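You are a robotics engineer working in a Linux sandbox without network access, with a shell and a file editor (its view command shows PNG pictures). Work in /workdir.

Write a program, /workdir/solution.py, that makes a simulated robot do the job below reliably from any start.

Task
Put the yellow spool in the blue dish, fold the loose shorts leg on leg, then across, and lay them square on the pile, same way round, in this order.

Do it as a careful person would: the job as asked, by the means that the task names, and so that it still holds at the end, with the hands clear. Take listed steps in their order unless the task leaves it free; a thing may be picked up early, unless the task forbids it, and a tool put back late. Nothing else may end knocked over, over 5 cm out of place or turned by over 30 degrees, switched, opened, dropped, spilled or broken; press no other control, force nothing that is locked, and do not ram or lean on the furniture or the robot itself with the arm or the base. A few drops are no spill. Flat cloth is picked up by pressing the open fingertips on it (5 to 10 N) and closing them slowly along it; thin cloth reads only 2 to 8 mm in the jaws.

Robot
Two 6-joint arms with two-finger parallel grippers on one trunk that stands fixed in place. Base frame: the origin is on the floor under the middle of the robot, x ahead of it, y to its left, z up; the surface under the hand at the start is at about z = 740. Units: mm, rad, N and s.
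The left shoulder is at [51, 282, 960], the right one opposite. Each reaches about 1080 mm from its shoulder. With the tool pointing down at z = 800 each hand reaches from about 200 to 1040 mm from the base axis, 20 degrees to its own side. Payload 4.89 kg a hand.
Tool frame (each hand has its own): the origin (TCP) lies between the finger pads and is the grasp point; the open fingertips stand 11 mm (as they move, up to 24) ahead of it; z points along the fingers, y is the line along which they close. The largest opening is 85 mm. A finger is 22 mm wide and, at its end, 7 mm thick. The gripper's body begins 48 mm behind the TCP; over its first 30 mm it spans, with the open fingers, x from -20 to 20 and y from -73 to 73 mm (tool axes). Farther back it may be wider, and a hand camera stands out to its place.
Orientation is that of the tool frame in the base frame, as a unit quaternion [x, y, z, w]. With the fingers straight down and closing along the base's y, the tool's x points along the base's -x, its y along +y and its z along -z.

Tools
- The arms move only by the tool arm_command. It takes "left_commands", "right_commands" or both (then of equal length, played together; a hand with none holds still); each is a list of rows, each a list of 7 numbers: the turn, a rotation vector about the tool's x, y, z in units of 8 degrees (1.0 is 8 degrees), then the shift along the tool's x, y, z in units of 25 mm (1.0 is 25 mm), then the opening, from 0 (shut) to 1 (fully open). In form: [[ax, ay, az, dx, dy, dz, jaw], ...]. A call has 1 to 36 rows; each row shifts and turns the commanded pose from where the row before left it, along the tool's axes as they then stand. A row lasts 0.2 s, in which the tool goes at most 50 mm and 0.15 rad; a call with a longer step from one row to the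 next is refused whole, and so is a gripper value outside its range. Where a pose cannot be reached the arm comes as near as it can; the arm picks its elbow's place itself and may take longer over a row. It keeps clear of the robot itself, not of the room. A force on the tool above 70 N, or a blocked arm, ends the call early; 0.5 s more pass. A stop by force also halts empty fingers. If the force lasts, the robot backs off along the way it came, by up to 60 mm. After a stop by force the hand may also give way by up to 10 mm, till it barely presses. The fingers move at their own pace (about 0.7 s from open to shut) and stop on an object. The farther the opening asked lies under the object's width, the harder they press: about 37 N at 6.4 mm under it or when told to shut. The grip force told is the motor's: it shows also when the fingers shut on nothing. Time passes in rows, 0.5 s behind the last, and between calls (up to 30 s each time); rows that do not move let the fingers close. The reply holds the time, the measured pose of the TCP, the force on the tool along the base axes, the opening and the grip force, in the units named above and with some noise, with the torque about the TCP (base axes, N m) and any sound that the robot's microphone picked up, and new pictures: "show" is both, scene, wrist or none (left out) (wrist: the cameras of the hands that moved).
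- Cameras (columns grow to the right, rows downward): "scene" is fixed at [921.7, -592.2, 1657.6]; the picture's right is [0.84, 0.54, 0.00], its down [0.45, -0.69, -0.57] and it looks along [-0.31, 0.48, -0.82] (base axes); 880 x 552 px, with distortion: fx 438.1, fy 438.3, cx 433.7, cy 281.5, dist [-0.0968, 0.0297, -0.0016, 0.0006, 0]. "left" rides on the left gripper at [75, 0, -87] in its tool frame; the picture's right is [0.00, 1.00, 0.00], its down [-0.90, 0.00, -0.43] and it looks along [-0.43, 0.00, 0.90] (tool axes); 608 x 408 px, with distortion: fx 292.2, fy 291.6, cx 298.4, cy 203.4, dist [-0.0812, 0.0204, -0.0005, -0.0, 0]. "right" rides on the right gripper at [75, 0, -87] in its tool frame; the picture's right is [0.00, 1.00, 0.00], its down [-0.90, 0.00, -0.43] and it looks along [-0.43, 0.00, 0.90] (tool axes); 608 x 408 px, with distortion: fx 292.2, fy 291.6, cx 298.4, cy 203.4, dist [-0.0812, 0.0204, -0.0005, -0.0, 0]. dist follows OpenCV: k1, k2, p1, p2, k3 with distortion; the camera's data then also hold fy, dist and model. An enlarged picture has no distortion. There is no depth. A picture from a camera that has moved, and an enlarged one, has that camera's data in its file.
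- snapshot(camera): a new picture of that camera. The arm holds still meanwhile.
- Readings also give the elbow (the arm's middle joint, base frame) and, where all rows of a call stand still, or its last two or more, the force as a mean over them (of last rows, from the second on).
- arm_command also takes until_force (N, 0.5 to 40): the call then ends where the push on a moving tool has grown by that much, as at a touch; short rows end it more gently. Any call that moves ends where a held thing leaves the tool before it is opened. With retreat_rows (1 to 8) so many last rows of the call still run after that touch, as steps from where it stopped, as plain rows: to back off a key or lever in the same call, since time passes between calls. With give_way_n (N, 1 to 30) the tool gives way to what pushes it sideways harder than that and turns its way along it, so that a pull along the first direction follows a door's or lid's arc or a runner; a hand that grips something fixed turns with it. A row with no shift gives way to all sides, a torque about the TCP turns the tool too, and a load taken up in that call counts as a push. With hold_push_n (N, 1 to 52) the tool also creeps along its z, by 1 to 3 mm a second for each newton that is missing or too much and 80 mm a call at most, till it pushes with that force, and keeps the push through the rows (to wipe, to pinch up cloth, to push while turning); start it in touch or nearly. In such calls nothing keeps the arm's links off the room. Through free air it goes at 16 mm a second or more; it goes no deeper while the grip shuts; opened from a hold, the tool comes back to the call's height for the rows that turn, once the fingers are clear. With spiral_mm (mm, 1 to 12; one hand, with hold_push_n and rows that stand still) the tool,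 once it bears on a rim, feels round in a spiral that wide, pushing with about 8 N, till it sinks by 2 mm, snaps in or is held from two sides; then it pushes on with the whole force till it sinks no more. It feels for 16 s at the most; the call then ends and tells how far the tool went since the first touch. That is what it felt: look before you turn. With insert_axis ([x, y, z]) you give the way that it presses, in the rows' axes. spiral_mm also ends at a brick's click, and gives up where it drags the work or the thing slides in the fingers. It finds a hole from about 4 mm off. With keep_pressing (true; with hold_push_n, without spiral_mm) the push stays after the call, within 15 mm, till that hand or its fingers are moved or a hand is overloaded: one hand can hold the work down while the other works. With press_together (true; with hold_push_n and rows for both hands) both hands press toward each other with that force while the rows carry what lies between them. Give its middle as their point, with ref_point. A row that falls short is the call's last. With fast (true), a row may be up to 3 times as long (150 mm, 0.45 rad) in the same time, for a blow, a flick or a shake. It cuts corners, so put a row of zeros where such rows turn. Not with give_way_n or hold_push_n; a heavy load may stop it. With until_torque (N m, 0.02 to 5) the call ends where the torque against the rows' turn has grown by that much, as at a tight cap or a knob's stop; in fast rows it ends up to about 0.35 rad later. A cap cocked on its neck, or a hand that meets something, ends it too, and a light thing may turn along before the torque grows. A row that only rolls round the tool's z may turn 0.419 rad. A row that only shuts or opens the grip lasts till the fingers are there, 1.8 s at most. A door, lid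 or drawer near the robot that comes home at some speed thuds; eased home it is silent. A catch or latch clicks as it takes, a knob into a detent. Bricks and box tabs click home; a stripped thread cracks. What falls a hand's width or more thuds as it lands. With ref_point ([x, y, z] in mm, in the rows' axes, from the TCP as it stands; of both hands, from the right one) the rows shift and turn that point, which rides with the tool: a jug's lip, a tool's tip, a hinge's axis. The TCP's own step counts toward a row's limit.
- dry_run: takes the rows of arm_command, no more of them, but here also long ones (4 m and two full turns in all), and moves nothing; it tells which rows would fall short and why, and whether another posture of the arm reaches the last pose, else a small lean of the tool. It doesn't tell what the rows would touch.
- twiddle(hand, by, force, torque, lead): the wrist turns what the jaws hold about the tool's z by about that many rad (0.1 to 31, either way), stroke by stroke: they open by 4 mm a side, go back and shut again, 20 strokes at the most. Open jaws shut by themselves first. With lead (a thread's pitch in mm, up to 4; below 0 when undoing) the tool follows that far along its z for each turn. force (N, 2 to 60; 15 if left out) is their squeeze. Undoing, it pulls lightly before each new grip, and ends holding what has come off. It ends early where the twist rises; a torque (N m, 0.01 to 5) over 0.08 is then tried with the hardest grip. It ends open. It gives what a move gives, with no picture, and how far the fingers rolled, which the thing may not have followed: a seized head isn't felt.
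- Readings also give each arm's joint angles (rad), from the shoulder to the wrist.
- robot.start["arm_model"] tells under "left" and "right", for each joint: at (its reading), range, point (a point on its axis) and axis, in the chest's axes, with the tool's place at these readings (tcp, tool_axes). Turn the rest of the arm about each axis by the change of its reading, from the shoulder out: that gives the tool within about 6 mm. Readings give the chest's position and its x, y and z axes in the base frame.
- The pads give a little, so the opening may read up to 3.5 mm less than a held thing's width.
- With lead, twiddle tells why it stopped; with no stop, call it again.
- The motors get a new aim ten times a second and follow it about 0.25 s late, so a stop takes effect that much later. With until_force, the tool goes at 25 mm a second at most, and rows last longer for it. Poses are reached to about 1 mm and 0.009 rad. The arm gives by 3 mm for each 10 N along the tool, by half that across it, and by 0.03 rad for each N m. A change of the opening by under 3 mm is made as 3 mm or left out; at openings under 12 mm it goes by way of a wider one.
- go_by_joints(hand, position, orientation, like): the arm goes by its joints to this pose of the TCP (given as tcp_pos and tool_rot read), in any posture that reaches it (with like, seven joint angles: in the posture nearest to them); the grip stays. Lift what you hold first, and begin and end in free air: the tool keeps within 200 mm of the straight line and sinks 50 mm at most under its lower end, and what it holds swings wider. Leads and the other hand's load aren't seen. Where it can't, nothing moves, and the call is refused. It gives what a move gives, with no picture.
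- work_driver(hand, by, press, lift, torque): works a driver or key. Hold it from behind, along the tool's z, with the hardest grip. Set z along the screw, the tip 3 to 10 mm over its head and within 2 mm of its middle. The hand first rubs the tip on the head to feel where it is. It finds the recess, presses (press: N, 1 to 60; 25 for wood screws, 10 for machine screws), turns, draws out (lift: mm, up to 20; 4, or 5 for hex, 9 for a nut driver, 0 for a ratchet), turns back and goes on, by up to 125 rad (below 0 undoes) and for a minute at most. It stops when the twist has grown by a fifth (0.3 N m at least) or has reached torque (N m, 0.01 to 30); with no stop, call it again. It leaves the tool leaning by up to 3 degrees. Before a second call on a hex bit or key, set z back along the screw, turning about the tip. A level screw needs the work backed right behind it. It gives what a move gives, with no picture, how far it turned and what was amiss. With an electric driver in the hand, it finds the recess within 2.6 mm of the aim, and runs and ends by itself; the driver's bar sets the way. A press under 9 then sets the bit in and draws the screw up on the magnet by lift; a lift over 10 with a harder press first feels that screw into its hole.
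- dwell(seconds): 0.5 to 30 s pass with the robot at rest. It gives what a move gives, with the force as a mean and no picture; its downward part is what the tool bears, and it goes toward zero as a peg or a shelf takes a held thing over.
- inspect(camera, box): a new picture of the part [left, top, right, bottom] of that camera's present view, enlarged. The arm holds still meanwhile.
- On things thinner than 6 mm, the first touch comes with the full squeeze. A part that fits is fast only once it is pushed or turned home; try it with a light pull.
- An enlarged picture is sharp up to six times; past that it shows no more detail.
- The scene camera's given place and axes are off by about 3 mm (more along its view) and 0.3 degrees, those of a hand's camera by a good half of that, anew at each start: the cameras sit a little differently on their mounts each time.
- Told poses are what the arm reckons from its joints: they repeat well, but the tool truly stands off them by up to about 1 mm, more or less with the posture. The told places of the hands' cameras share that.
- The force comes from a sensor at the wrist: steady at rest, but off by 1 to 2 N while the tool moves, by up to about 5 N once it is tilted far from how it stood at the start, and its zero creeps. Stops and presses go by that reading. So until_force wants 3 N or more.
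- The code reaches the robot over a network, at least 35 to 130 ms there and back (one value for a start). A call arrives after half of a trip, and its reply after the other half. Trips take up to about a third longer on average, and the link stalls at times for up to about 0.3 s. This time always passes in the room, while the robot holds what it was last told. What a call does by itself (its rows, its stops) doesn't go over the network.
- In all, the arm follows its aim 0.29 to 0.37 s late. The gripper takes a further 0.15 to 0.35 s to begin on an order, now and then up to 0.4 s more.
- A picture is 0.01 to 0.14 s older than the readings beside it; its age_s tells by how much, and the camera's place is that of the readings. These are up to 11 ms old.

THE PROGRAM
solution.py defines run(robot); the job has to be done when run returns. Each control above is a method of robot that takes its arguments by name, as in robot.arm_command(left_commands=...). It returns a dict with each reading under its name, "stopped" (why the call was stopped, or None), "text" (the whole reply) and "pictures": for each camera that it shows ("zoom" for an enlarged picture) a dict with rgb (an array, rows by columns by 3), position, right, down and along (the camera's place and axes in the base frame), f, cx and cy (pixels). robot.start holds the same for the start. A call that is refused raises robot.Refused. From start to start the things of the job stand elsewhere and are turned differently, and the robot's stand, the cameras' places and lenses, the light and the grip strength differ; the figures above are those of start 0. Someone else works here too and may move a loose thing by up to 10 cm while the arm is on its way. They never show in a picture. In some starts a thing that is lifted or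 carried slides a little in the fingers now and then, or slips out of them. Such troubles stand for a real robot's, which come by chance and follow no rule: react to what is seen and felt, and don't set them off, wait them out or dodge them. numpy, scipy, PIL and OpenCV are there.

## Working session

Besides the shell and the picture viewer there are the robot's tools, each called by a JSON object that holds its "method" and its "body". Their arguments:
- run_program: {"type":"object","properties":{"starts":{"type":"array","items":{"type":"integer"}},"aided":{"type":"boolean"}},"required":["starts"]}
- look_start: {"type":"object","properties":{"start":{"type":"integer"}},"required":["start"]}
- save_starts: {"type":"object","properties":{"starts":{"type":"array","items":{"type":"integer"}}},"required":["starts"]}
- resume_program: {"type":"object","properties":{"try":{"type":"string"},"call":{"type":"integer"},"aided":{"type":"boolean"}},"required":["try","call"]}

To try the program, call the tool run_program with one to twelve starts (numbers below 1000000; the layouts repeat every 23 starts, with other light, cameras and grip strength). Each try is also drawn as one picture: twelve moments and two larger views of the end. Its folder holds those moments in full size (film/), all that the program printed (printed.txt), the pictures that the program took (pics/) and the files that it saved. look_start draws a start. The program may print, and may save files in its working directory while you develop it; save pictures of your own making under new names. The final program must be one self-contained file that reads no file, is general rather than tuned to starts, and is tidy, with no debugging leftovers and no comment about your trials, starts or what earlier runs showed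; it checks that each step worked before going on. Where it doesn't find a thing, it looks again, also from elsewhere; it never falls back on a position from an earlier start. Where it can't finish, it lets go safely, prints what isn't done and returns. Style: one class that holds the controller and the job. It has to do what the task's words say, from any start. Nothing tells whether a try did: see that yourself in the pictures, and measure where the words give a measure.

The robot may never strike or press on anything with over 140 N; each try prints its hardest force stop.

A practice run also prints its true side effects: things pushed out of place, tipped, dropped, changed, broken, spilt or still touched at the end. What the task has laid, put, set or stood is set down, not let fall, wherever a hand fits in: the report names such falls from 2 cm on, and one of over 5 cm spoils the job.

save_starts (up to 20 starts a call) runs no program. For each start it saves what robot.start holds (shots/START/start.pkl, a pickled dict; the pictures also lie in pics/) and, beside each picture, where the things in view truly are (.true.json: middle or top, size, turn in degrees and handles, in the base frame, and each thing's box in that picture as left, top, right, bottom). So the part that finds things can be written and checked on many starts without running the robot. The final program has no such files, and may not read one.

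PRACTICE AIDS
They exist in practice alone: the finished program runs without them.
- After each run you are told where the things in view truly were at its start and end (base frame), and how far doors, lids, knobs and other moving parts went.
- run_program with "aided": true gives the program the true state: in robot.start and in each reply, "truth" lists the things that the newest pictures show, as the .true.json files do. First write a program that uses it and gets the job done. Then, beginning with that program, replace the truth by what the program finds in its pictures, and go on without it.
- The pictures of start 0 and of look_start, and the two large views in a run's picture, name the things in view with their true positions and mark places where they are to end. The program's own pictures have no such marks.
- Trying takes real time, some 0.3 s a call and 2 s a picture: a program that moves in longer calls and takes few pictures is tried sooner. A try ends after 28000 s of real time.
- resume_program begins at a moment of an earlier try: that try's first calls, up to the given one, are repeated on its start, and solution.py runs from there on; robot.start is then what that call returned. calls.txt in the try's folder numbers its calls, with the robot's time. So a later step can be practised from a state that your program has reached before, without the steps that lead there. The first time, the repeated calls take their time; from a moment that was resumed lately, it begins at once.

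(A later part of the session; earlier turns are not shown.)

```bash
cd /workdir; sed -n 1,480p job.py
```

```text
"""Puts the spool in the dish, spreads the loose shorts, folds them twice and lays them on the pile."""
import contextlib
import itertools
import math

import cv2
import numpy as np
from scipy import ndimage
from scipy.spatial import cKDTree
from scipy.spatial.transform import Rotation

HANDS = ("left", "right")
OTHER = {"left": "right", "right": "left"}
SIDE = {"left": 1.0, "right": -1.0}
UP = np.array([0.0, 0.0, 1.0])

# The robot, in mm.
TOOL_DOWN = np.diag([-1.0, 1.0, -1.0])
FULL_GAP = 85.0
TIP_OPEN, TIP_SHUT = 11.0, 24.0
CAMERA_AT = np.array([75.0, 0.0, -87.0])
LINK_RADII = np.repeat([62.0, 62, 48, 46, 46, 44, 28, 25, 26], 7)
FINGER_LINK = np.repeat(np.arange(9), 7) == 7
ARM_ROOM = 32.0
STEP, BRISK = 48.0, 80.0
PINCH_PUSH = 8.0

# The things, in mm.
TABLE_TOP = 740.0
SPOOL_WIDTH = 35.0
DISH_BOX = (54.0, 44.0, 30.0)
TWO_LEGS = 3.05
PILE_HEIGHT = 32.0
# Outlines of the shorts with the waist's middle at the origin and the legs along x: one outer seam,
# the spread pair, the pair folded leg on leg. Last the folded pair, from the corner where both folds meet.
OUTER_SEAM = np.array([(0, 178), (48, 182), (100, 205), (160, 232), (220, 248), (280, 256), (295, 268), (380, 274), (462, 276)], float)
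SPREAD = np.vstack([OUTER_SEAM[::-1], OUTER_SEAM * (1, -1)])
HALVED = np.vstack([(0, -2), (278, 0), (300, 10), (458, 13), (478, 275), OUTER_SEAM[-2::-1]])
FOLDED = np.array([(0, 0), (-7, -262), (25, -282), (172, -301), (192, -280), (194, -208), (245, -196), (262, -182), (264, 0)], float)
FOLDED_MIDDLE = np.array([120.0, -138.0])
# Places on the folded pair's rim by which it can be drawn, and the headings in which they face.
HANDLES = (((264, -40), 0), ((263, -145), 0), ((150, -298), -85), ((55, -286), -95),
           ((-6, -225), 180), ((-1, -45), 180), ((45, 0), 90), ((220, 0), 90))
WAIST, CROSS_FOLD, FOLDED_LENGTH = 356.0, 279.0, 264.0
SEAM = float(np.linalg.norm(OUTER_SEAM[-1] - OUTER_SEAM[0]))
LOOSE, LAID_BY_WAIST, FOLDED_ONCE, FOLDED_TWICE, ON_PILE = range(5)

# The top view in which the table is charted.
CELL = 2.0
MAP_X, MAP_Y = (100.0, 1260.0), (-1360.0, 900.0)
GRID = np.dstack(np.meshgrid(np.arange(*MAP_X, CELL), np.arange(*MAP_Y, CELL), indexing="ij"))


def unit(v):
    v = np.asarray(v, float)
    return v / max(np.linalg.norm(v), 1e-9)


def dist(a, b):
    return float(np.linalg.norm(np.asarray(a, float) - np.asarray(b, float)))


def heading(v):
    return math.degrees(math.atan2(v[1], v[0]))


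def direction(angle):
    return np.array([math.cos(math.radians(angle)), math.sin(math.radians(angle))])


def left_of(v):
    return np.array([-v[1], v[0]])


def wrap(angle, period=360.0):
    return (angle + period / 2) % period - period / 2


def turn(axis, angle):
    return Rotation.from_rotvec(unit(axis) * math.radians(angle)).as_matrix()


def at(xy, z):
    return np.array([xy[0], xy[1], z], float)


def placed(points, origin, angle):
    """Points of a flat shape, turned by the angle and moved to the origin."""
    along = direction(angle)
    return np.asarray(origin) + np.asarray(points, float) @ np.array([along, left_of(along)])


def local(points, origin, angle):
    """The inverse of placed."""
    return placed(np.asarray(points) - origin, (0, 0), -angle)


def tool(yaw, lean=0.0, toward=0.0):
    """Fingers down and camera looking along yaw, with the fingertips leaning toward a heading."""
    return turn(at(direction(toward - 90), 0), lean) @ turn(UP, yaw) @ TOOL_DOWN


def yaw_of(rot):
    return heading(rot[:, 1]) - 90


def cell(p):
    return (np.asarray(p, float)[..., :2] - (MAP_X[0], MAP_Y[0])) / CELL


def world(c):
    return np.asarray(c, float) * CELL + (MAP_X[0], MAP_Y[0])


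def sample(layer, points):
    """The values of a top view layer at these places."""
    index = np.clip(np.round(cell(points)).astype(int), 0, np.array(layer.shape[:2]) - 1)
    return layer[index[..., 0], index[..., 1]]


def morph(mask, operation, radius):
    size = 2 * int(round(radius / CELL)) + 1
    return cv2.morphologyEx(mask.astype(np.uint8), operation, cv2.getStructuringElement(cv2.MORPH_ELLIPSE, (size, size))) > 0


def blur(layer, mm):
    return cv2.GaussianBlur(layer.astype(np.float32), (0, 0), mm / CELL)


def lightness(view):
    return np.log(view["tint"].mean(2) + 0.02)


def filled(polygon):
    mask = np.zeros(GRID.shape[:2], np.uint8)
    cv2.fillPoly(mask, [np.int32(np.round(cell(polygon)[:, ::-1] * 16))], 1, shift=4)
    return mask > 0


def area_of(mask):
    return mask.sum() * CELL ** 2


def distance_to(mask):
    return cv2.distanceTransform((~mask).astype(np.uint8), cv2.DIST_L2, 5) * CELL


def blobs(mask, least):
    """The connected parts of at least this area, largest first."""
    labels, _ = ndimage.label(mask)
    areas = np.bincount(labels.ravel())[1:] * CELL ** 2
    return [labels == i + 1 for i in np.argsort(-areas) if areas[i] >= least]


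def bridged(mask, radius):
    """The silhouette with every gap filled into which a disc of this radius does not fit."""
    return distance_to(distance_to(mask) > radius) > radius


def resampled(polygon, step):
    """Evenly spaced points round a closed polygon."""
    closed = np.vstack([polygon, polygon[:1]])
    run = np.r_[0, np.cumsum(np.linalg.norm(np.diff(closed, axis=0), axis=1))]
    marks = np.arange(0, run[-1], step)
    return np.c_[np.interp(marks, run, closed[:, 0]), np.interp(marks, run, closed[:, 1])]


def covering(shape):
    """Points on a shape's rim and within it."""
    rim = resampled(shape, 50)
    return np.vstack([rim, (rim[::2] + rim.mean(0)) / 2, (3 * rim + rim.mean(0)) / 4])


def outline(mask):
    """The rim of a blob, anticlockwise, a point every 4 mm."""
    contour = max(cv2.findContours(mask.astype(np.uint8), cv2.RETR_EXTERNAL, cv2.CHAIN_APPROX_NONE)[0], key=len)
    rim = ndimage.gaussian_filter1d(world(contour[:, 0, ::-1]), 1.5, axis=0, mode="wrap")
    ahead = np.roll(rim, -1, axis=0)
    return resampled(rim if np.sum(rim[:, 0] * ahead[:, 1] - rim[:, 1] * ahead[:, 0]) > 0 else rim[::-1], 4.0)


def tangents(rim, reach=3):
    step = np.roll(rim, -reach, axis=0) - np.roll(rim, reach, axis=0)
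    return step / np.maximum(np.linalg.norm(step, axis=1, keepdims=True), 1e-9)


def corners_of(rim, least=38.0):
    """The rim's outward corners, as (index, degrees of turn, direction into the blob)."""
    before, after = rim - np.roll(rim, 8, axis=0), np.roll(rim, -8, axis=0) - rim
    bend = wrap(np.degrees(np.arctan2(after[:, 1], after[:, 0]) - np.arctan2(before[:, 1], before[:, 0])))
    peaks = np.where((bend == ndimage.maximum_filter1d(bend, 13, mode="wrap")) & (bend > least))[0]
    return [(i, bend[i], unit(unit(after[i]) - unit(before[i]))) for i in peaks]


def project(pic, points):
    offset = np.asarray(points, np.float32) - np.float32(pic["position"])
    depth = offset @ np.float32(pic["along"])
    x, y = (np.clip(offset @ np.float32(pic[axis]) / np.maximum(depth, 1.0), -2.2, 2.2) for axis in ("right", "down"))
    k1, k2, p1, p2, k3 = (float(k) for k in pic.get("dist", np.zeros(5)))
    r2 = x * x + y * y
    radial = 1 + r2 * (k1 + r2 * (k2 + r2 * k3))
    u = pic["f"] * (x * radial + 2 * p1 * x * y + p2 * (r2 + 2 * x * x)) + pic["cx"]
    v = pic.get("fy", pic["f"]) * (y * radial + p1 * (r2 + 2 * y * y) + 2 * p2 * x * y) + pic["cy"]
    return u, v, depth


def back_project(pic, pixels, z):
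    """Where the rays through these pixels meet the height z."""
    lens = np.array([[pic["f"], 0, pic["cx"]], [0, pic.get("fy", pic["f"]), pic["cy"]], [0, 0, 1]])
    flat = cv2.undistortPoints(np.asarray(pixels, float).reshape(-1, 1, 2), lens, np.asarray(pic.get("dist", np.zeros(5)), float))[:, 0]
    rays = flat[:, :1] * pic["right"] + flat[:, 1:] * pic["down"] + pic["along"]
    return pic["position"] + rays * ((z - pic["position"][2]) / rays[:, 2:])


class Job:
    """The controller and the job. A step that goes wrong raises RuntimeError, and the job looks again."""

    def __init__(self, robot):
        self.robot = robot
        self.state = dict(robot.start)
        self.arms = {h: self.measure_arm(self.model()[h]) for h in HANDS}
        self.aim = {h: self.measured(h) for h in HANDS}
        self.jaw = {h: 0.0 if self.state[h + "_gripper_force"] > 10 else min(1.0, self.gap(h) / FULL_GAP) for h in HANDS}
        self.table = None
        self.wall = math.inf
        self.target = None
        self.dish = None
        self.dish_filled = False
        self.pile = None
        self.pile_view = None
        self.bare_pile = None
        self.room = None
        self.shorts_at = None
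        self.shakes = 0
        self.lays = 0
        self.fresh_starts = 0
        self.stage = LOOSE
        self.neat = False

    def model(self):  #DEV
        return self.robot.start["arm_model"]  #DEV

    # ---------------------------------------------------------------- the arms' geometry

    def measure_arm(self, model):
        arm = {name: np.array(value, float) for name, value in model.items()}
        point, axis = arm["point"], arm["axis"]
        arm["chest"] = np.array(self.state["chest position"], float)
        arm["base"] = point[0] + arm["chest"]
        arm["offset"] = float((point[5] - point[0]) @ axis[1])
        arm["upper"] = np.linalg.norm(np.cross(point[3] - point[1], axis[1]))
        arm["fore"] = np.linalg.norm(np.cross(point[4] - point[3], axis[1]))
        arm["wrist"] = np.linalg.norm(np.cross(point[6] - point[5], axis[6]))
        arm["hand"] = abs(float((arm["tcp"] - point[5]) @ axis[6]))
        return arm

    def joints(self, h):
        """The places of an arm's joints at its present angles."""
        arm = self.arms[h]
        rot, shift, places = np.eye(3), arm["chest"], []
        for point, axis, angle in zip(arm["point"], arm["axis"], np.array(self.state[h + "_joint angles"]) - arm["at"]):
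            places.append(rot @ point + shift)
            step = Rotation.from_rotvec(axis * angle).as_matrix()
            rot, shift = rot @ step, shift + rot @ (point - step @ point)
        return places

    def posture(self, h, pos, rot, limit=0.985):
        """Balls that fill the arm's links at this pose, or None where it is out of reach or meets the table, the wall or the filled dish."""
        arm, z = self.arms[h], rot[:, 2]
        wrist = pos - arm["hand"] * z - arm["base"]
        radius = math.hypot(wrist[0], wrist[1])
        if radius < abs(arm["offset"]) + 45:
            return None
        out = at(direction(heading(wrist) - math.degrees(math.asin(arm["offset"] / radius))), 0)
        link = unit((z @ out) * UP - z[2] * out)
        cuff = wrist - arm["wrist"] * link
        span = math.hypot(cuff @ out, cuff[2])
        if not 0.16 < span / (arm["upper"] + arm["fore"]) < limit or rot[:, 0] @ link > 0.95:
            return None
        rise = math.atan2(cuff[2], cuff @ out) + math.acos((span ** 2 + arm["upper"] ** 2 - arm["fore"] ** 2) / (2 * span * arm["upper"]))
        elbow = arm["upper"] * (math.cos(rise) * out + math.sin(rise) * UP)
        inward, tip, across = at(left_of(out), 0) * arm["offset"], pos - arm["base"], 40 * rot[:, 1]
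        ends = np.array([(inward, elbow + inward), (elbow + inward, elbow), (elbow, cuff - inward), (cuff - 1.4 * inward, cuff),
                         (cuff - 55 * link, wrist), (wrist - 55 * z, tip - 90 * z), (tip - 50 * z - across, tip - 50 * z + across),
                         (tip - 50 * z, tip), (tip - 90 * z, tip + rot @ CAMERA_AT)])
        balls = arm["base"] + (ends[:, :1] + (ends[:, 1:] - ends[:, :1]) * np.linspace(0, 1, 7)[:, None]).reshape(-1, 3)
        free = ((balls[:, 2] - LINK_RADII > TABLE_TOP - 3) | FINGER_LINK) & (balls[:, 0] + LINK_RADII < self.wall)
        if self.dish_filled:
            free &= self.from_dish(balls) > LINK_RADII
        return balls if free.all() else None

    def from_dish(self, points):
        offsets = np.c_[np.abs(local(points[:, :2], *self.dish)), points[:, 2] - TABLE_TOP]
        return np.linalg.norm(np.maximum(offsets - DISH_BOX, 0), axis=1)

    @staticmethod
    def apart(balls, others, room=ARM_ROOM):
        return (np.linalg.norm(balls[:, None] - others, axis=2) - LINK_RADII[:, None] - LINK_RADII).min() > room

    def outward(self, h, p):
        return heading(np.asarray(p)[:2] - self.arms[h]["base"][:2])

    def reach_for(self, h, p, yaw=None, jaw=None):
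        """The most upright pose at p with about this yaw, or None."""
        out = self.outward(h, p)
        yaw = out if yaw is None else out + np.clip(wrap(yaw - out), -110, 110)
        for lean in range(0, 85, 4):
            rot = tool(yaw, lean, out)
            if self.posture(h, p, rot, 0.972) is not None:
                return p, rot, jaw
        return None

    # ---------------------------------------------------------------- moving

    def measured(self, h):
        return np.array(self.state[h + "_tcp_pos"], float), Rotation.from_quat(self.state[h + "_tool_rot"]).as_matrix()

    def pos(self, h):
        return self.aim[h][0].copy()

    def gap(self, h):
        return self.state[h + "_finger_gap"]

    def tracks(self, legs, start=None):
        """Rows of (position, rotation, jaw) for both hands. A leg maps hands to such a triple, in which None keeps
        a part as it is; its "step" is the most mm in a row, and its "rows" the least number of rows."""
        now = {h: (*(start or self.aim)[h][:2], self.jaw[h]) for h in HANDS}
        tracks = {h: [] for h in HANDS}
        for leg in legs:
            goal = {h: tuple(old if new is None else new for old, new in zip(now[h], (*leg.get(h, ()), None, None, None))) for h in HANDS}
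            spin = {h: Rotation.from_matrix(now[h][1].T @ goal[h][1]).as_rotvec() for h in HANDS}
            step = leg.get("step", STEP)
            needs = [(dist(goal[h][0], now[h][0]) / step, np.linalg.norm(spin[h]) / (0.145 * max(1, step / STEP))) for h in HANDS]
            count = max(leg.get("rows", 1), math.ceil(np.max(needs)))
            shares = np.arange(1, count + 1) / count
            for h in HANDS:
                (p, rot, jaw), (q, _, new_jaw) = now[h], goal[h]
                turns = Rotation.from_rotvec(np.outer(shares, spin[h])).as_matrix()
                tracks[h] += [(p + t * (q - p), rot @ step, jaw + t * (new_jaw - jaw)) for t, step in zip(shares, turns)]
            now = goal
        return tracks

    def feasible(self, legs, start=None):
        """Whether the arms reach all along these legs and keep apart."""
        if any(pose is None for leg in legs for pose in leg.values()):
            return False
        tracks = self.tracks(legs, start)
        for row in list(zip(*tracks.values()))[::-1]:
            balls = [self.posture(h, p, rot, 0.994) for h, (p, rot, _) in zip(HANDS, row)]
            if balls[0] is None or balls[1] is None or not self.apart(*balls):
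                return False
        return True

    def move(self, *legs, **options):
        """Plays the legs. Returns whether a touch that was asked for ended them."""
        if any(pose is None for leg in legs for pose in leg.values()):
            raise RuntimeError("a place is out of reach")
        tracks = {h: track for h, track in self.tracks(legs).items() if any(h in leg for leg in legs)}
        if any(leg.get("step", STEP) > STEP for leg in legs):
            options["fast"] = True
        for first in range(0, max(map(len, tracks.values())), 36):
            commands = {}
            for h, track in tracks.items():
                (p, rot), rows = self.aim[h], []
                for q, new_rot, jaw in track[first:first + 36]:
                    spin = np.degrees(Rotation.from_matrix(rot.T @ new_rot).as_rotvec()) / 8
                    rows.append([float(v) for v in (*spin, *rot.T @ (q - p) / 25, np.clip(jaw, 0, 1))])
                    p, rot, self.jaw[h] = q, new_rot, jaw
                commands[h + "_commands"], self.aim[h] = rows, (p, rot)
            try:
                self.state.update(self.robot.arm_command(**commands, **options))
            except self.robot.Refused as refusal:
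                raise RuntimeError(f"a move was refused: {refusal}") from refusal
            stopped = self.state["stopped"]
            miss = max(dist(self.measured(h)[0], self.pos(h)) for h in tracks)
            self.log_move(commands, options, miss)  #DEV
            if stopped or miss > 12 or "hold_push_n" in options or "out of reach" in self.state["text"]:
                self.aim.update({h: self.measured(h) for h in tracks})
            if stopped and "until_force" in options:
                return True
            if stopped or (miss > 30 and "hold_push_n" not in options):
                raise RuntimeError(stopped or "a hand fell short")
        return False

    def rest_pose(self, h):
        return np.array([430.0, SIDE[h] * 520, TABLE_TOP + 400]), tool(0)

    def travel(self, goals):
        """Takes empty hands through free air to these poses, one by way of its rest pose where the arms would meet."""
        rests = {h: self.rest_pose(h) for h in goals}
        ways = [[goals]]
        for h in goals:
            others = {o: pose for o, pose in goals.items() if o != h}
            ways += [[{h: goals[h]}, goals], [{h: rests[h], **others}, goals], [{h: rests[h]}, {h: rests[h], **others}, goals]]
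        ways += [[rests, goals]] + [[rests, {h: goals[h]}, goals] for h in goals]
        self.move(*next((legs for legs in ways if self.feasible(legs)), [rests, goals]))

    def raised(self, hands, by):
        return {h: (self.pos(h) + by * UP,) for h in hands}

    # ---------------------------------------------------------------- seeing

    def picture(self, h):
        reply = self.robot.snapshot(camera=h)
        self.truth = reply.get("truth")  #DEV
        pic = dict(reply["pictures"][h])
        pic["clear"] = self.clear_pixels(h, pic)
        rgb = cv2.GaussianBlur(pic["rgb"].astype(np.float32), (0, 0), 0.7)
        some = rgb[::3, ::3][pic["clear"][::3, ::3]]
        warmth = some[:, 0] - some[:, 2]
        wood = np.median(some[warmth > 0.75 * np.percentile(warmth, 90)], axis=0)
        pic["tint"], pic["warmth"] = rgb / wood, (rgb[..., 0] - rgb[..., 2]) / (wood[0] - wood[2])
        return pic

    def clear_pixels(self, camera, pic):
        """The pixels that the robot itself does not fill."""
        hidden = np.zeros(pic["rgb"].shape[:2], np.uint8)
        for h in HANDS:
            joints, (tcp, rot) = self.joints(h), self.measured(h)
            y, z, half = rot[:, 1], rot[:, 2], self.gap(h) / 2
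            links = [(joints[0], joints[3], 85), (joints[3], joints[4], 70)]
            if h == camera:
                tip = TIP_SHUT + 3 if half < 38 else TIP_OPEN + 4
                finger = list(itertools.product((-14, 14), (half - 3, half + 13), (tip, -25)))
                knuckle = [(x, *yz) for x in (-18, 18) for yz in ((half + 4, -15), (half + 28, -15), (80, -48), (half / 2 + 8, -60), (80, -60))]
                for part, side in itertools.product((finger, knuckle), (-1, 1)):
                    u, v, _ = project(pic, tcp + np.array(part) * (1, side, 1) @ rot.T)
                    cv2.fillConvexPoly(hidden, cv2.convexHull(np.int32(np.c_[u, v])), 1)
            else:
                links += [(joints[4], joints[5], 70), (joints[5], joints[6] - 100 * z, 70), (joints[6] - 110 * z, tcp - 80 * z, 60),
                          (tcp - 70 * z - 45 * y, tcp - 70 * z + 45 * y, 35), (tcp - 90 * z, tcp + rot @ CAMERA_AT, 35)]
                links += [(tcp - 60 * z + side * 45 * y, tcp + 10 * z + side * (half + 6) * y, 20) for side in (-1, 1)]
            for start, end, radius in links:
                for u, v, depth in zip(*project(pic, np.linspace(start, end, 14))):
                    slant = 1 + ((u - pic["cx"]) ** 2 + (v - pic["cy"]) ** 2) / pic["f"] ** 2 / 2
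                    if depth > 40 and slant < 3:
                        cv2.circle(hidden, (int(u), int(v)), int(radius * slant * pic["f"] / depth), 1, -1)
        hidden[:2], hidden[int(len(hidden) * 0.96):], hidden[:, :2], hidden[:, -2:] = 1, 1, 1, 1
        return hidden == 0

    def chart(self, pics, height=4.0):
        """The top view at this height over the table: tint and warmth, both 1 on bare wood, and what was seen."""
        points = np.dstack([GRID, np.full(GRID.shape[:2], TABLE_TOP + height)])
        tint, warmth = np.ones(GRID.shape[:2] + (3,), np.float32), np.ones(GRID.shape[:2], np.float32)
        best = np.full(GRID.shape[:2], np.inf, np.float32)
        for pic in pics:
            u, v, depth = (a.astype(np.float32) for a in project(pic, points))
            cost = np.hypot(1.5 * np.linalg.norm(GRID - pic["position"][:2], axis=2), pic["position"][2] - TABLE_TOP)
            use = (cv2.remap(pic["clear"].astype(np.uint8), u, v, cv2.INTER_NEAREST) > 0) & (depth > 30) & (cost < best)
            tint[use], warmth[use] = (cv2.remap(pic[layer], u, v, cv2.INTER_LINEAR)[use] for layer in ("tint", "warmth"))
            best[use] = cost[use]
        return {"tint": tint, "warmth": warmth, "seen": np.isfinite(best)}

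    def view_pose(self, h, target, height, back=0.0):
        """An open-handed pose whose camera has the target in the middle of what the fingers leave free."""
        target = np.asarray(target, float)
        for back in np.arange(back, 600, 20.0):
            eye = at(target - back * direction(self.outward(h, target)), TABLE_TOP + height)
            ray = unit(at(target, TABLE_TOP) - eye)
            side = unit(np.array([0.0, 1.0, 0.0]) - ray * ray[1])
            rot = np.column_stack([np.cross(side, ray), side, ray]) @ turn([0, 1, 0], 10)
            if self.posture(h, eye - rot @ CAMERA_AT, rot, 0.975) is not None:
                return eye - rot @ CAMERA_AT, rot, 1.0
        return (*self.rest_pose(h), 1.0)

    def look_from(self, targets, height):
        self.travel({h: self.view_pose(h, target, height) for h, target in targets.items()})
        return [self.picture(h) for h in targets]

    def on_table(self, points, margin=0.0):
        return np.all((points > self.table[0] + margin) & (points < self.table[1] - margin), axis=-1)

    def cloth_in(self, view):
        tint = view["tint"]
        grey = view["seen"] & (view["warmth"] < 0.42) & (tint.mean(2) < 0.85) & self.on_table(GRID, 6)
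        blue = morph((tint[..., 2] > 2.6 * tint[..., 0]) & (tint[..., 2] > 0.4), cv2.MORPH_OPEN, 4)
        grey &= ~morph(blue, cv2.MORPH_DILATE, 14)
        return morph(morph(grey, cv2.MORPH_OPEN, 2), cv2.MORPH_CLOSE, 3)

    def colour_blob(self, pic, colour):
```

```bash
cd /workdir; sed -n 480,900p job.py
```

```text
    def colour_blob(self, pic, colour):
        """The pixels of the largest yellow or blue thing on the table, or None."""
        red, green, blue = np.moveaxis(pic["tint"], 2, 0)
        hit = (blue < 0.55 * red) & (green > 0.7 * red) & (red > 0.35) if colour == "yellow" else (blue > 2.6 * red) & (blue > 0.35)
        hit = cv2.morphologyEx((hit & pic["clear"]).astype(np.uint8), cv2.MORPH_OPEN, np.ones((3, 3), np.uint8))
        count, labels, stats, middles = cv2.connectedComponentsWithStats(hit)
        best, most = None, 250.0 if colour == "yellow" else 2000.0
        for i in range(1, count):
            p = back_project(pic, middles[i], TABLE_TOP + 18)[0]
            area = stats[i, cv2.CC_STAT_AREA] * ((p - pic["position"]) @ pic["along"] / pic["f"]) ** 2
            if area > most and self.on_table(p[:2]):
                best, most = labels == i, area
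        return best

    def spot_spool(self, pic):
        """The spool's middle and the heading of its axis, or None."""
        thread = self.colour_blob(pic, "yellow")
        if thread is None:
            return None
        white = (pic["tint"][..., 2] > 1.17 * pic["tint"][..., 0]) & (pic["tint"][..., 0] > 0.7) & pic["clear"]
        body, whole = (back_project(pic, np.argwhere(part)[:, ::-1], TABLE_TOP + SPOOL_WIDTH / 2)[:, :2] for part in (thread, thread | white))
        whole = whole[np.linalg.norm(whole - body.mean(0), axis=1) < 40]
        return body.mean(0), heading(np.linalg.eigh(np.cov(whole.T))[1][:, 1])

    def spot_dish(self, pic):
        """The dish's middle and the heading of its long side, or None unless all of it shows."""
        blue = self.colour_blob(pic, "blue")
        if blue is None or not pic["clear"][cv2.dilate(blue.astype(np.uint8), np.ones((5, 5), np.uint8)) > 0].all():
            return None
        middle, size, angle = cv2.minAreaRect(back_project(pic, np.argwhere(blue)[:, ::-1], TABLE_TOP + 16)[:, :2].astype(np.float32))
        return np.array(middle), angle + (90 if size[1] > size[0] else 0)

    def survey(self):
        """Finds the table, the loose shorts and the pile."""
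        pics = []
        for x, height in ((520, 700), (700, 640), (420, 640)):
            pics += self.look_from({"left": (x, 330), "right": (x, -480)}, height)
            view = self.chart(pics)
            wood = blobs(morph(view["seen"] & (view["warmth"] > 0.76), cv2.MORPH_OPEN, 10), 0)[0]
            rows, columns = (np.where(sums > 0.3 * sums.max())[0] for sums in (wood.sum(1), wood.sum(0)))
            self.table = world([(rows[0], columns[0]), (rows[-1], columns[-1])])
            garments = blobs(self.cloth_in(view), 15000)[:2]
            edge_seen = all(sample(view["seen"], np.array([x, 0.0])) for x in (self.table[0, 0] - 12, self.table[1, 0] + 12))
            self.show("survey", view, self.cloth_in(view)); self.note(self.table.tolist(), edge_seen)  #DEV
            if len(garments) == 2 and edge_seen:
                break
        if len(garments) < 2:
            raise RuntimeError("the shorts or the pile are not in sight")
        self.wall = self.table[1, 0] - 15
        loose, self.pile = sorted(garments, key=lambda m: m.sum() / np.prod(cv2.minAreaRect(np.float32(np.argwhere(m)))[1]) + area_of(m) / 1e5)
        self.shorts_at = GRID[loose].mean(0)
        return pics

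    def search(self, spot, pics, name):
        """What spot finds in these pictures, or else from other places over the table."""
        near, far = self.table[:, 0]
        for x, y in [(None, None), (near + 250, 150), (far - 250, 150), (near + 250, 500), (far - 250, 500)]:
            if x is not None:
                pics = self.look_from({"left": (x, max(y, 250)), "right": (x, -y - 100)}, 550)
            found = [(dist(thing[0], pic["position"][:2]), thing) for pic in pics for thing in [spot(pic)] if thing]
            if found:
                return min(found, key=lambda f: f[0])[1]
        raise RuntimeError(f"the {name} is not in sight")

    # ---------------------------------------------------------------- the spool

    def grip_rotation(self, h, p, closing):
        """The most upright rotation at p whose fingers close along this heading."""
        out = self.outward(h, p)
        pose = self.reach_for(h, p, out + wrap(closing - 90 - out, 180))
        if pose is None:
            raise RuntimeError("a place is out of reach")
        return pose[1]

    def close_look(self, h, spot, place, name, height=280):
        pics = self.look_from({h: place}, height)
        return self.search(spot, pics, name)

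    def see_to_spool(self):
        """Puts the spool in the dish unless it is seen there."""
        pics = self.survey() if self.room is None else self.look_from({"right": self.dish[0]}, 320)
        self.dish_filled = False
        spool = self.search(self.spot_spool, pics, "spool")
        self.dish = self.search(self.spot_dish, pics, "dish")
        for _ in range(7):
            h = min(HANDS, key=lambda h: max(dist(p, self.arms[h]["base"][:2]) for p in (spool[0], self.dish[0])))
            self.travel({OTHER[h]: self.rest_pose(OTHER[h])})
            self.dish = self.close_look(h, self.spot_dish, self.dish[0], "dish", 320)
            spool = self.close_look(h, self.spot_spool, spool[0], "spool")
            self.note("spool", spool, "dish", self.dish)  #DEV
            self.dish_filled = self.in_dish(spool[0])
            if self.dish_filled:
                self.mark_obstacles()
                return True
            try:
                self.carry_spool(h, spool)
                spool = self.dish
            except RuntimeError as error:
                self.note("spool error", error)  #DEV
                self.move({h: (None, None, 0.7)}, self.raised([h], 90))
        raise RuntimeError("the spool is not in the dish")

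    def in_dish(self, p):
        return np.all(np.abs(local(p, *self.dish)) < (42, 34))

    def carry_spool(self, h, spool):
        grip_z, carry_z = TABLE_TOP + 26, TABLE_TOP + 68
        rot = self.grip_rotation(h, at(spool[0], grip_z), spool[1] + 90)
        self.travel({h: (at(spool[0], grip_z + 90), rot, 0.85)})
        seen = self.spot_spool(self.picture(h))
        if seen is None or dist(seen[0], spool[0]) > 12:
            raise RuntimeError("the spool has moved")
        self.move({h: (at(spool[0], grip_z),), "step": 25}, {h: ()}, {h: (None, None, 0.0)})
        self.move({h: (at(spool[0], carry_z),), "step": 20})
        self.expect_spool(h)
        for _ in range(3):
            rot = self.grip_rotation(h, at(self.dish[0], grip_z), self.dish[1])
            self.move({h: (at(self.dish[0], carry_z), rot), "step": 35})
            if self.over_dish(h):
                break
            self.move({h: (at(self.dish[0], carry_z + 150),), "step": 30})
            self.dish = self.spot_dish(self.picture(h)) or self.dish
        self.expect_spool(h)
        self.move({h: (at(self.dish[0], grip_z + 5),), "step": 15}, {"rows": 2})
        self.move({h: (None, None, 0.58)}, {h: (at(self.dish[0], grip_z + 95),), "step": 25})

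    def over_dish(self, h):
        """Whether the hand's camera shows blue where the dish is expected."""
        view = self.chart([self.picture(h)], 10)
        inside = filled(placed([(-45, -35), (45, -35), (45, 35), (-45, 35)], *self.dish))
        around = morph(inside, cv2.MORPH_DILATE, 60) & ~morph(inside, cv2.MORPH_DILATE, 30)
        blue = view["tint"][..., 2] > 2.0 * view["tint"][..., 0]
        wood = view["warmth"] > 0.5
        self.note("over dish", (inside & view["seen"]).sum(), (inside & view["seen"] & blue).sum(), (around & view["seen"] & blue).sum())  #DEV
        return (inside & view["seen"] & blue).sum() > 300 > (around & view["seen"] & blue).sum()

    def expect_spool(self, h):
        if not SPOOL_WIDTH - 12 < self.gap(h) < SPOOL_WIDTH + 22:
            raise RuntimeError("the spool is not in the hand")

    # ---------------------------------------------------------------- seeing the shorts

    def mark_obstacles(self):
        self.room = distance_to(self.pile | filled(placed([(-58, -48), (58, -48), (58, 48), (-58, 48)], *self.dish)))

    def loose_cloth(self, view):
        parts = blobs(self.cloth_in(view) & (self.room > 22), 3000)
        return ndimage.binary_fill_holes(parts[0]) if parts else None

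    def look_at_shorts(self, height=660, apart=190):
        """The top view and the shorts' silhouette in it, from as many places as it takes to see all round them."""
        pics, middle, cloth = [], self.shorts_at, None
        for shift in (0, 1, 2):
            x = np.clip(middle[0], self.table[0, 0] + 250, self.table[1, 0] - 250)
            ahead = (40, -170, 170)[shift]
            pics += self.look_from({"left": (x + ahead, max(middle[1] + apart, 130)), "right": (x - ahead, min(middle[1] - apart, 0))}, height)
            view = self.chart(pics)
            cloth = self.loose_cloth(view)
            if cloth is not None and view["seen"][morph(cloth, cv2.MORPH_DILATE, 10) & self.on_table(GRID)].all():
                break
        if cloth is None:
            return view, None
        self.shorts_at = GRID[cloth].mean(0)
        self.keep("look", pics); self.show("look", view, cloth)  #DEV
        return view, cloth

    @staticmethod
    def stripes(view, cloth):
        """The stripes' heading, doubled, as complex numbers of size up to one."""
        light = lightness(view)
        dx, dy = np.gradient(blur(light, 1.5) - blur(light, 5))
        inner = morph(cloth, cv2.MORPH_ERODE, 9)
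        cosine, sine, energy = (blur(part * inner, 9) for part in (dy * dy - dx * dx, -2 * dx * dy, dx * dx + dy * dy))
        return (cosine + 1j * sine) / (energy + 1e-7)

    def edges(self, view, cloth):
        """Stretches of the rim between two corners that look like an outer seam or the waist, best first."""
        rim = outline(cloth)
        along = tangents(rim)
        inward = along @ [[0, 1], [-1, 0]]
        grain = sample(self.stripes(view, cloth), rim + 22 * inward) / (along @ [1, 1j]) ** 2
        found = []
        for (first, bend, _), (last, other_bend, _) in itertools.permutations(corners_of(rim), 2):
            stretch = np.arange(first, last + (len(rim) if last < first else 0) + 1) % len(rim)
            chord, match = dist(rim[first], rim[last]), grain[stretch[5:-5]].mean() if len(stretch) > 50 else 0
            detour = 4.0 * (len(stretch) - 1) / chord - 1
            for kind, length, agreement in (("seam", SEAM, match.real), ("waist", WAIST, -match.real)):
                score = agreement - 2 * detour - (abs(chord - length) / 90) ** 2 + min(bend, other_bend, 80) / 200
                if score > 0.55 and agreement > 0.4:
                    found.append({"kind": kind, "score": score, "ends": rim[[first, last]], "hem_first": match.imag < 0})
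        return sorted(found, key=lambda edge: -edge["score"])

    @staticmethod
    def fit(shape, cloth, angles=range(0, 360, 30)):
        """Where this outline lies best on the silhouette, sought from these angles: origin, angle, and how far the two rims are apart at most."""
        rim, model = resampled(outline(cloth), 1.0), resampled(shape, 6.0)
        tree, centre, found = cKDTree(rim), GRID[filled(placed(shape, (400, 0), 0))].mean(0) - (400, 0), []
        for angle in angles:
            origin = GRID[cloth].mean(0) - placed(centre, (0, 0), angle)
            for _ in range(40):
                gaps, nearest = tree.query(placed(model, origin, angle))
                weight = 1 / (1 + (gaps / 12) ** 2)
                here, there = (np.average(p, axis=0, weights=weight) for p in (model, rim[nearest]))
                angle = math.degrees(np.angle(np.sum(weight * ((rim[nearest] - there) @ [1, 1j]) * ((model - here) @ [1, -1j]))))
                origin = there - placed(here, (0, 0), angle)
            misfit = max(gaps.max(), cKDTree(placed(model, origin, angle)).query(rim)[0].max())
            found.append((misfit / 150 - weight.mean(), origin, angle, misfit))
        return min(found, key=lambda fit: fit[0])[1:]

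    # ---------------------------------------------------------------- handling cloth

    @staticmethod
    def pose_on_cloth(xy, yaw, lean, toward, rest):
        """The pose whose fingertips stand just over cloth that lies at this height above the table."""
        rot = tool(yaw, lean, toward)
        return at(xy, TABLE_TOP + rest + 6 + 11 * abs(math.sin(math.radians(lean)))) - 20 * rot[:, 2], rot

    def grips(self, h, xy, closing, strict=None, rest=0.0):
        """Poses that put level fingertips on the cloth at xy, as (cost, pose, balls), cheapest first.
        They close along the given heading, or along any other at a cost of strict for each 30 degrees."""
        found, xy = [], np.clip(xy, self.table[0] + 26, self.table[1] - 26)
        for twist, lean in itertools.product(range(0, 360, 30 if strict else 180), (0, 13, -13, 26, -26, 38, -38, -48)):
            yaw = closing - 90 + twist
            p, rot = self.pose_on_cloth(xy, yaw, lean, yaw, rest)
            balls = [self.posture(h, p + rise * UP, rot, 0.982) for rise in (0, 70)]
            if balls[0] is not None and balls[1] is not None:
                cost = (strict or 0) * abs(wrap(twist, 180)) / 30 + abs(lean) / 16 + abs(wrap(yaw - self.outward(h, xy))) / 100
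                found.append((cost, (p, rot), balls))
        return sorted(found, key=lambda grip: grip[0])

    def grip_pairs(self, spots, closing, strict=None):
        """Pairs of grips, one for each hand, that keep the arms apart, as (cost, poses), cheapest first."""
        return self.pairs(*(self.grips(h, spots[h], closing, strict)[:30] for h in HANDS))

    def pairs(self, *choices):
        for left, right in sorted(itertools.product(*choices), key=lambda pair: pair[0][0] + pair[1][0]):
            if all(self.apart(*balls, ARM_ROOM + 4) for balls in zip(left[2], right[2])):
                yield left[0] + right[0], {"left": left[1], "right": right[1]}

    def gather(self, poses, opening, lift):
        """Presses the open fingertips on the cloth, shuts them and lifts a little. Two hands give each other slack as they shut."""
        opening = dict(zip(poses, np.broadcast_to(opening, len(poses))))
        self.travel({h: (p + 70 * UP, rot, opening[h] / FULL_GAP) for h, (p, rot) in poses.items()})
        self.move({"step": 25, **{h: (p,) for h, (p, _) in poses.items()}})
        slack = dict.fromkeys(poses, 0.0)
        if len(poses) == 2:
            line = unit(self.pos("left") - self.pos("right"))
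            slack = {h: -SIDE[h] * line * 0.35 * opening[h] * abs(line @ poses[h][1][:, 1]) for h in poses}
        shut = {h: (self.pos(h) + slack[h] + 0.2 * poses[h][1][:, 0], None, 0.0) for h in poses}
        try:
            self.move({"rows": 2}, {"rows": max(6, int(max(opening.values()) / 10)), **shut}, hold_push_n=PINCH_PUSH)
        except RuntimeError as error:
            print("The pinch was cut short:", error)
        with contextlib.suppress(RuntimeError):
            self.move({"step": 15, **self.raised(poses, lift)})

    def pinch(self, poses, opening=46.0, least=0.0):
        """Picks up cloth. A hand that finds less than the least thickness between its fingers takes a second, wider pinch."""
        self.gather(poses, opening, 30)
        for h in [h for h in poses if self.gap(h) < least]:
            self.note("thin pinch", h, self.gap(h))  #DEV
            self.move({h: (None, None, 0.5)})
            self.gather({h: poses[h]}, FULL_GAP, 30)
        self.expect_cloth(poses)

    def holds(self, h):
        return self.jaw[h] == 0 and self.gap(h) > 1.0

    def expect_cloth(self, hands):
        if not all(self.holds(h) for h in hands):
            raise RuntimeError("the shorts are not in the hand")

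    @staticmethod
    def withdrawal(poses):
        """The legs that draw hands back along their fingers and up."""
        return [{"step": step, **{h: (poses[h][0] - 35 * poses[h][1][:, 2] + rise * UP,) for h in HANDS if h in poses}} for step, rise in ((20, 0), (STEP, 45))]

    def release(self, hands, opening=40.0):
        self.move({h: (None, None, opening / FULL_GAP) for h in hands}, *self.withdrawal({h: self.aim[h] for h in hands}))

    def clutter(self, points, room=45.0):
        """How badly cloth at these points would hang off the table or crowd the dish and the pile."""
        off = np.maximum(np.maximum(self.table[0] + 20 - points, points - self.table[1] + 25), 0).max(-1)
        crowd = np.maximum(room - sample(self.room, points), 0)
        return (off ** 2 + 4 * crowd ** 2).mean(-1) / 10

    def spots(self, step=30):
        (near, _), (far, left) = self.table
        return np.array(list(itertools.product(np.arange(near, far - 50, step), np.arange(-450, left + 250, step))))

    def reach(self, h, points):
        return np.linalg.norm(points - self.arms[h]["base"][:2], axis=-1)

    def trail(self, h, top, low, run, tail):
        """Lets the shorts hang from one hand and drags their lowest corner out on the table, toward the other hand.
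        The hand sinks from top to low over the run, which leaves the corner about tail behind it."""
        other, plans = OTHER[h], []
        band = np.array(list(itertools.product(np.linspace(-tail - 90, -0.3 * low, 7), (-130, 0, 130))))
        for angle in SIDE[h] * np.arange(45, 136, 15):
            way, ends = direction(angle), self.spots()
            cost = self.clutter(ends[:, None] + placed(band, (0, 0), angle)) + abs(abs(angle) - 90) / 15
            cost += (np.maximum(self.reach(other, ends - tail * way) - 720, 0) / 80) ** 2
            cost += (np.maximum(self.reach(h, ends - run * way) - 780, 0) / 80) ** 2
            cost += (np.maximum(420 - (ends - np.array([[0], [run]])[:, None] * way)[..., 0].min(0), 0) / 50) ** 2
            plans += [(cost[i], ends[i], way) for i in np.argsort(cost)[:12]]
        for _, end, way in sorted(plans, key=lambda plan: plan[0]):
            lift = self.pos(h)[:2] + 0.3 * (end - run * way - self.pos(h)[:2])
            legs = [{h: self.reach_for(h, at(lift, TABLE_TOP + 300)), other: self.rest_pose(other), "step": BRISK},
                    {h: self.reach_for(h, at(end - run * way, TABLE_TOP + top)), "step": BRISK}, {"rows": 2},
                    {h: self.reach_for(h, at(end - run / 2 * way, TABLE_TOP + (top + low) / 2)), "step": 42},
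                    {h: self.reach_for(h, at(end, TABLE_TOP + low)), other: self.view_pose(other, end - (tail + 20) * way, 480, 60), "step": 42}]
            if self.feasible(legs):
                self.note("trail", h, end, heading(way), _)  #DEV
                self.move(*legs)
                self.expect_cloth([h])
                return way
        raise RuntimeError("no room to hang the shorts")

    def take_tail(self, h, way):
        """Pinches the corner that trails farthest behind the other hand."""
        pics = [self.picture(h)]
        view = self.chart(pics, 8)
        cloth = self.loose_cloth(view)
        self.keep("tail", pics)  #DEV
        if cloth is None:
            raise RuntimeError("no corner of the shorts is in sight")
        rim = outline(cloth)
        tips = [(rim[i] @ way - 0.5 * min(bend, 100), rim[i], inward) for i, bend, inward in corners_of(rim, 25)
                if sample(view["seen"], rim[i] - 15 * inward)]
        self.show("tail", view, cloth, [min(tips, key=lambda tip: tip[0])[1]] if tips else [])  #DEV
        self.pinch_corner(h, [tip[1:] for tip in sorted(tips, key=lambda tip: tip[0])[:2]])

    def pinch_corner(self, h, corners):
        """Pinches the first of these corners, each a tip and the direction into the cloth, that the hand can get at."""
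        for tip, inward in corners:
            for _, (p, rot), _ in self.grips(h, tip + 22 * inward, heading(inward) + 90, 0.6)[:12]:
                if self.feasible([{h: (p,)}], {**self.aim, h: (p + 70 * UP, rot)}):
                    return self.pinch({h: (p, rot)})
        raise RuntimeError("no corner of the shorts is within reach")

    def lay_plans(self, span, run, footprint, bias, angles=range(-30, 31, 5)):
        """Places for laying what hangs from both hands, best first, as (the hands' last middle, the garment's heading).
        The hands come over the run, which is below zero toward the robot; the footprint is given from their middle."""
        plans, ends = [], self.spots(25)
        for angle in angles:
            ahead = direction(angle)
            cost = self.clutter(ends[:, None] + placed(footprint, (0, 0), angle)) + bias(ends, angle)
            for h in HANDS:
                last = ends + SIDE[h] * span / 2 * left_of(ahead)
                first = last - run * ahead
                cost += (np.maximum(self.reach(h, last) - 900, 0) / 60) ** 2 + 100 * (self.reach(h, last) > 1030)
                cost += (np.maximum(self.reach(h, first) - 950, 0) / 30) ** 2 + (np.maximum(first[:, 0] - self.wall + 70, 0) / 30) ** 2
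                cost += 100 * ((last[:, 0] > self.wall - 70) | (self.reach(h, last) < 335)) + (np.maximum(290 - first[:, 0], 0) / 30) ** 2
                cost += (np.maximum(self.table[0, 0] + 75 - last[:, 0], 0) / 20) ** 2
            plans += [(cost[i], ends[i], angle) for i in np.argsort(cost)[:6]]
        return [plan[1:] for plan in sorted(plans, key=lambda plan: plan[0])]

    def lay_legs(self, poses, end, angle, span, run, drop, lean=0.0):
        """The legs that lift the cloth from these grips till it hangs, and those that lay it down to end here,
        with the fingertips leaning back over it."""
        (left, _), (right, _) = poses["left"], poses["right"]
        line, held, ahead = heading(left - right), dist(left, right), direction(angle)
        swing, middle = wrap(angle + 90 - line), (left + right)[:2] / 2
        start, sway = end - run * ahead, abs(ahead[1]) * span / 2
        start = start + (np.clip(start[0], 295 + sway, min(self.wall - 60, 1020) - sway) - start[0]) * ahead

        def pair(place, height, width, share=1.0, lean=0.0):
            leg = {}
            for h in HANDS:
                p, yaw = at(place + SIDE[h] * width / 2 * direction(line + share * swing), TABLE_TOP + height), yaw_of(poses[h][1]) + share * swing
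                leg[h] = (p, tool(yaw, lean, heading(start - end))) if lean else self.reach_for(h, p, yaw)
            return leg

        low = max(left[2], right[2]) - TABLE_TOP
        lift = [{"step": BRISK, **pair(middle + share * (start - middle), low + rise * (drop + 30 - low), min(held, span), share)}
                for share, rise in ((0.3, 0.25), (0.65, 0.65), (1.0, 1.0))]
        down = [{"step": 38, **pair(start + share * (end - start), height, span, 1.0, lean * share)}
                for share, height in ((0.5, 0.47 * drop + 20), (0.93, 50 + lean / 5), (1.0, 28 + lean / 5))]
        return lift + [{"rows": 2}], down

    def stretch(self, most):
        """Draws the hands apart till the cloth between them is taut."""
        line = self.pos("left") - self.pos("right")
        gain = (most - np.linalg.norm(line)) / 2
        if gain > 4:
            wide = {h: self.reach_for(h, self.pos(h) + SIDE[h] * gain * unit(line), yaw_of(self.aim[h][1])) for h in HANDS}
            self.move({"step": 10, **wide}, until_force=4)
        self.expect_cloth(HANDS)
        return dist(self.pos("left"), self.pos("right"))

    # ---------------------------------------------------------------- spreading the shorts

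    def shake_out(self, cloth):
        """Works from any grip to two far corners, by taking the lowest one in turn, and lays the shorts by those.
        Each new shake begins at another place."""
        self.travel({"right": self.rest_pose("right")})
        self.shakes, self.lays = self.shakes + 1, 0
        if area_of(cloth) < 60000 and self.shakes % 2:
            depth = distance_to(~cloth)
            p = at(GRID[depth > 0.8 * depth.max()].mean(0), TABLE_TOP + 75)
            self.travel({"left": self.reach_for("left", p + 100 * UP, 0, 1.0)})
            self.move({"left": (p,), "step": 25}, {"left": (None, None, 0.0)})
            self.move({"step": 30, **self.raised(["left"], 60)})
            self.expect_cloth(["left"])
        else:
            rim = outline(cloth)
            tips = [(rim[i], inward) for i, _, inward in sorted(corners_of(rim, 25), key=lambda c: dist(rim[c[0]], self.shorts_at))]
            skip = (self.shakes - 2) % max(len(tips), 1)
            self.pinch_corner("left", tips[skip:] + tips[:skip])
        self.take_tail("right", self.trail("left", *((570, 190, 660, 400) if self.shakes == 1 else (640, 250, 620, 400))))
        self.move({"left": (None, None, 0.7), **self.raised(["right"], 40)}, self.raised(HANDS, 60))
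        self.take_tail("left", self.trail("right", 680, 340, 560, 440))
        self.lay_by_far_corners()

    def lay(self, end, angle, span, run, drop, taut):
        """Lifts what both hands hold, draws it taut, to the given width at most, and lays it down."""
        self.move(*self.lay_legs(self.aim, end, angle, span, run, drop)[0])
        span = min(self.stretch(taut) - 8, taut - 90 if run < 0 else taut)
        self.note("lay", end, angle, "span", span)  #DEV
        self.move(*self.lay_legs(self.aim, end, angle, span, run, drop)[1])
        self.shorts_at = end - 0.4 * run * direction(angle)
```

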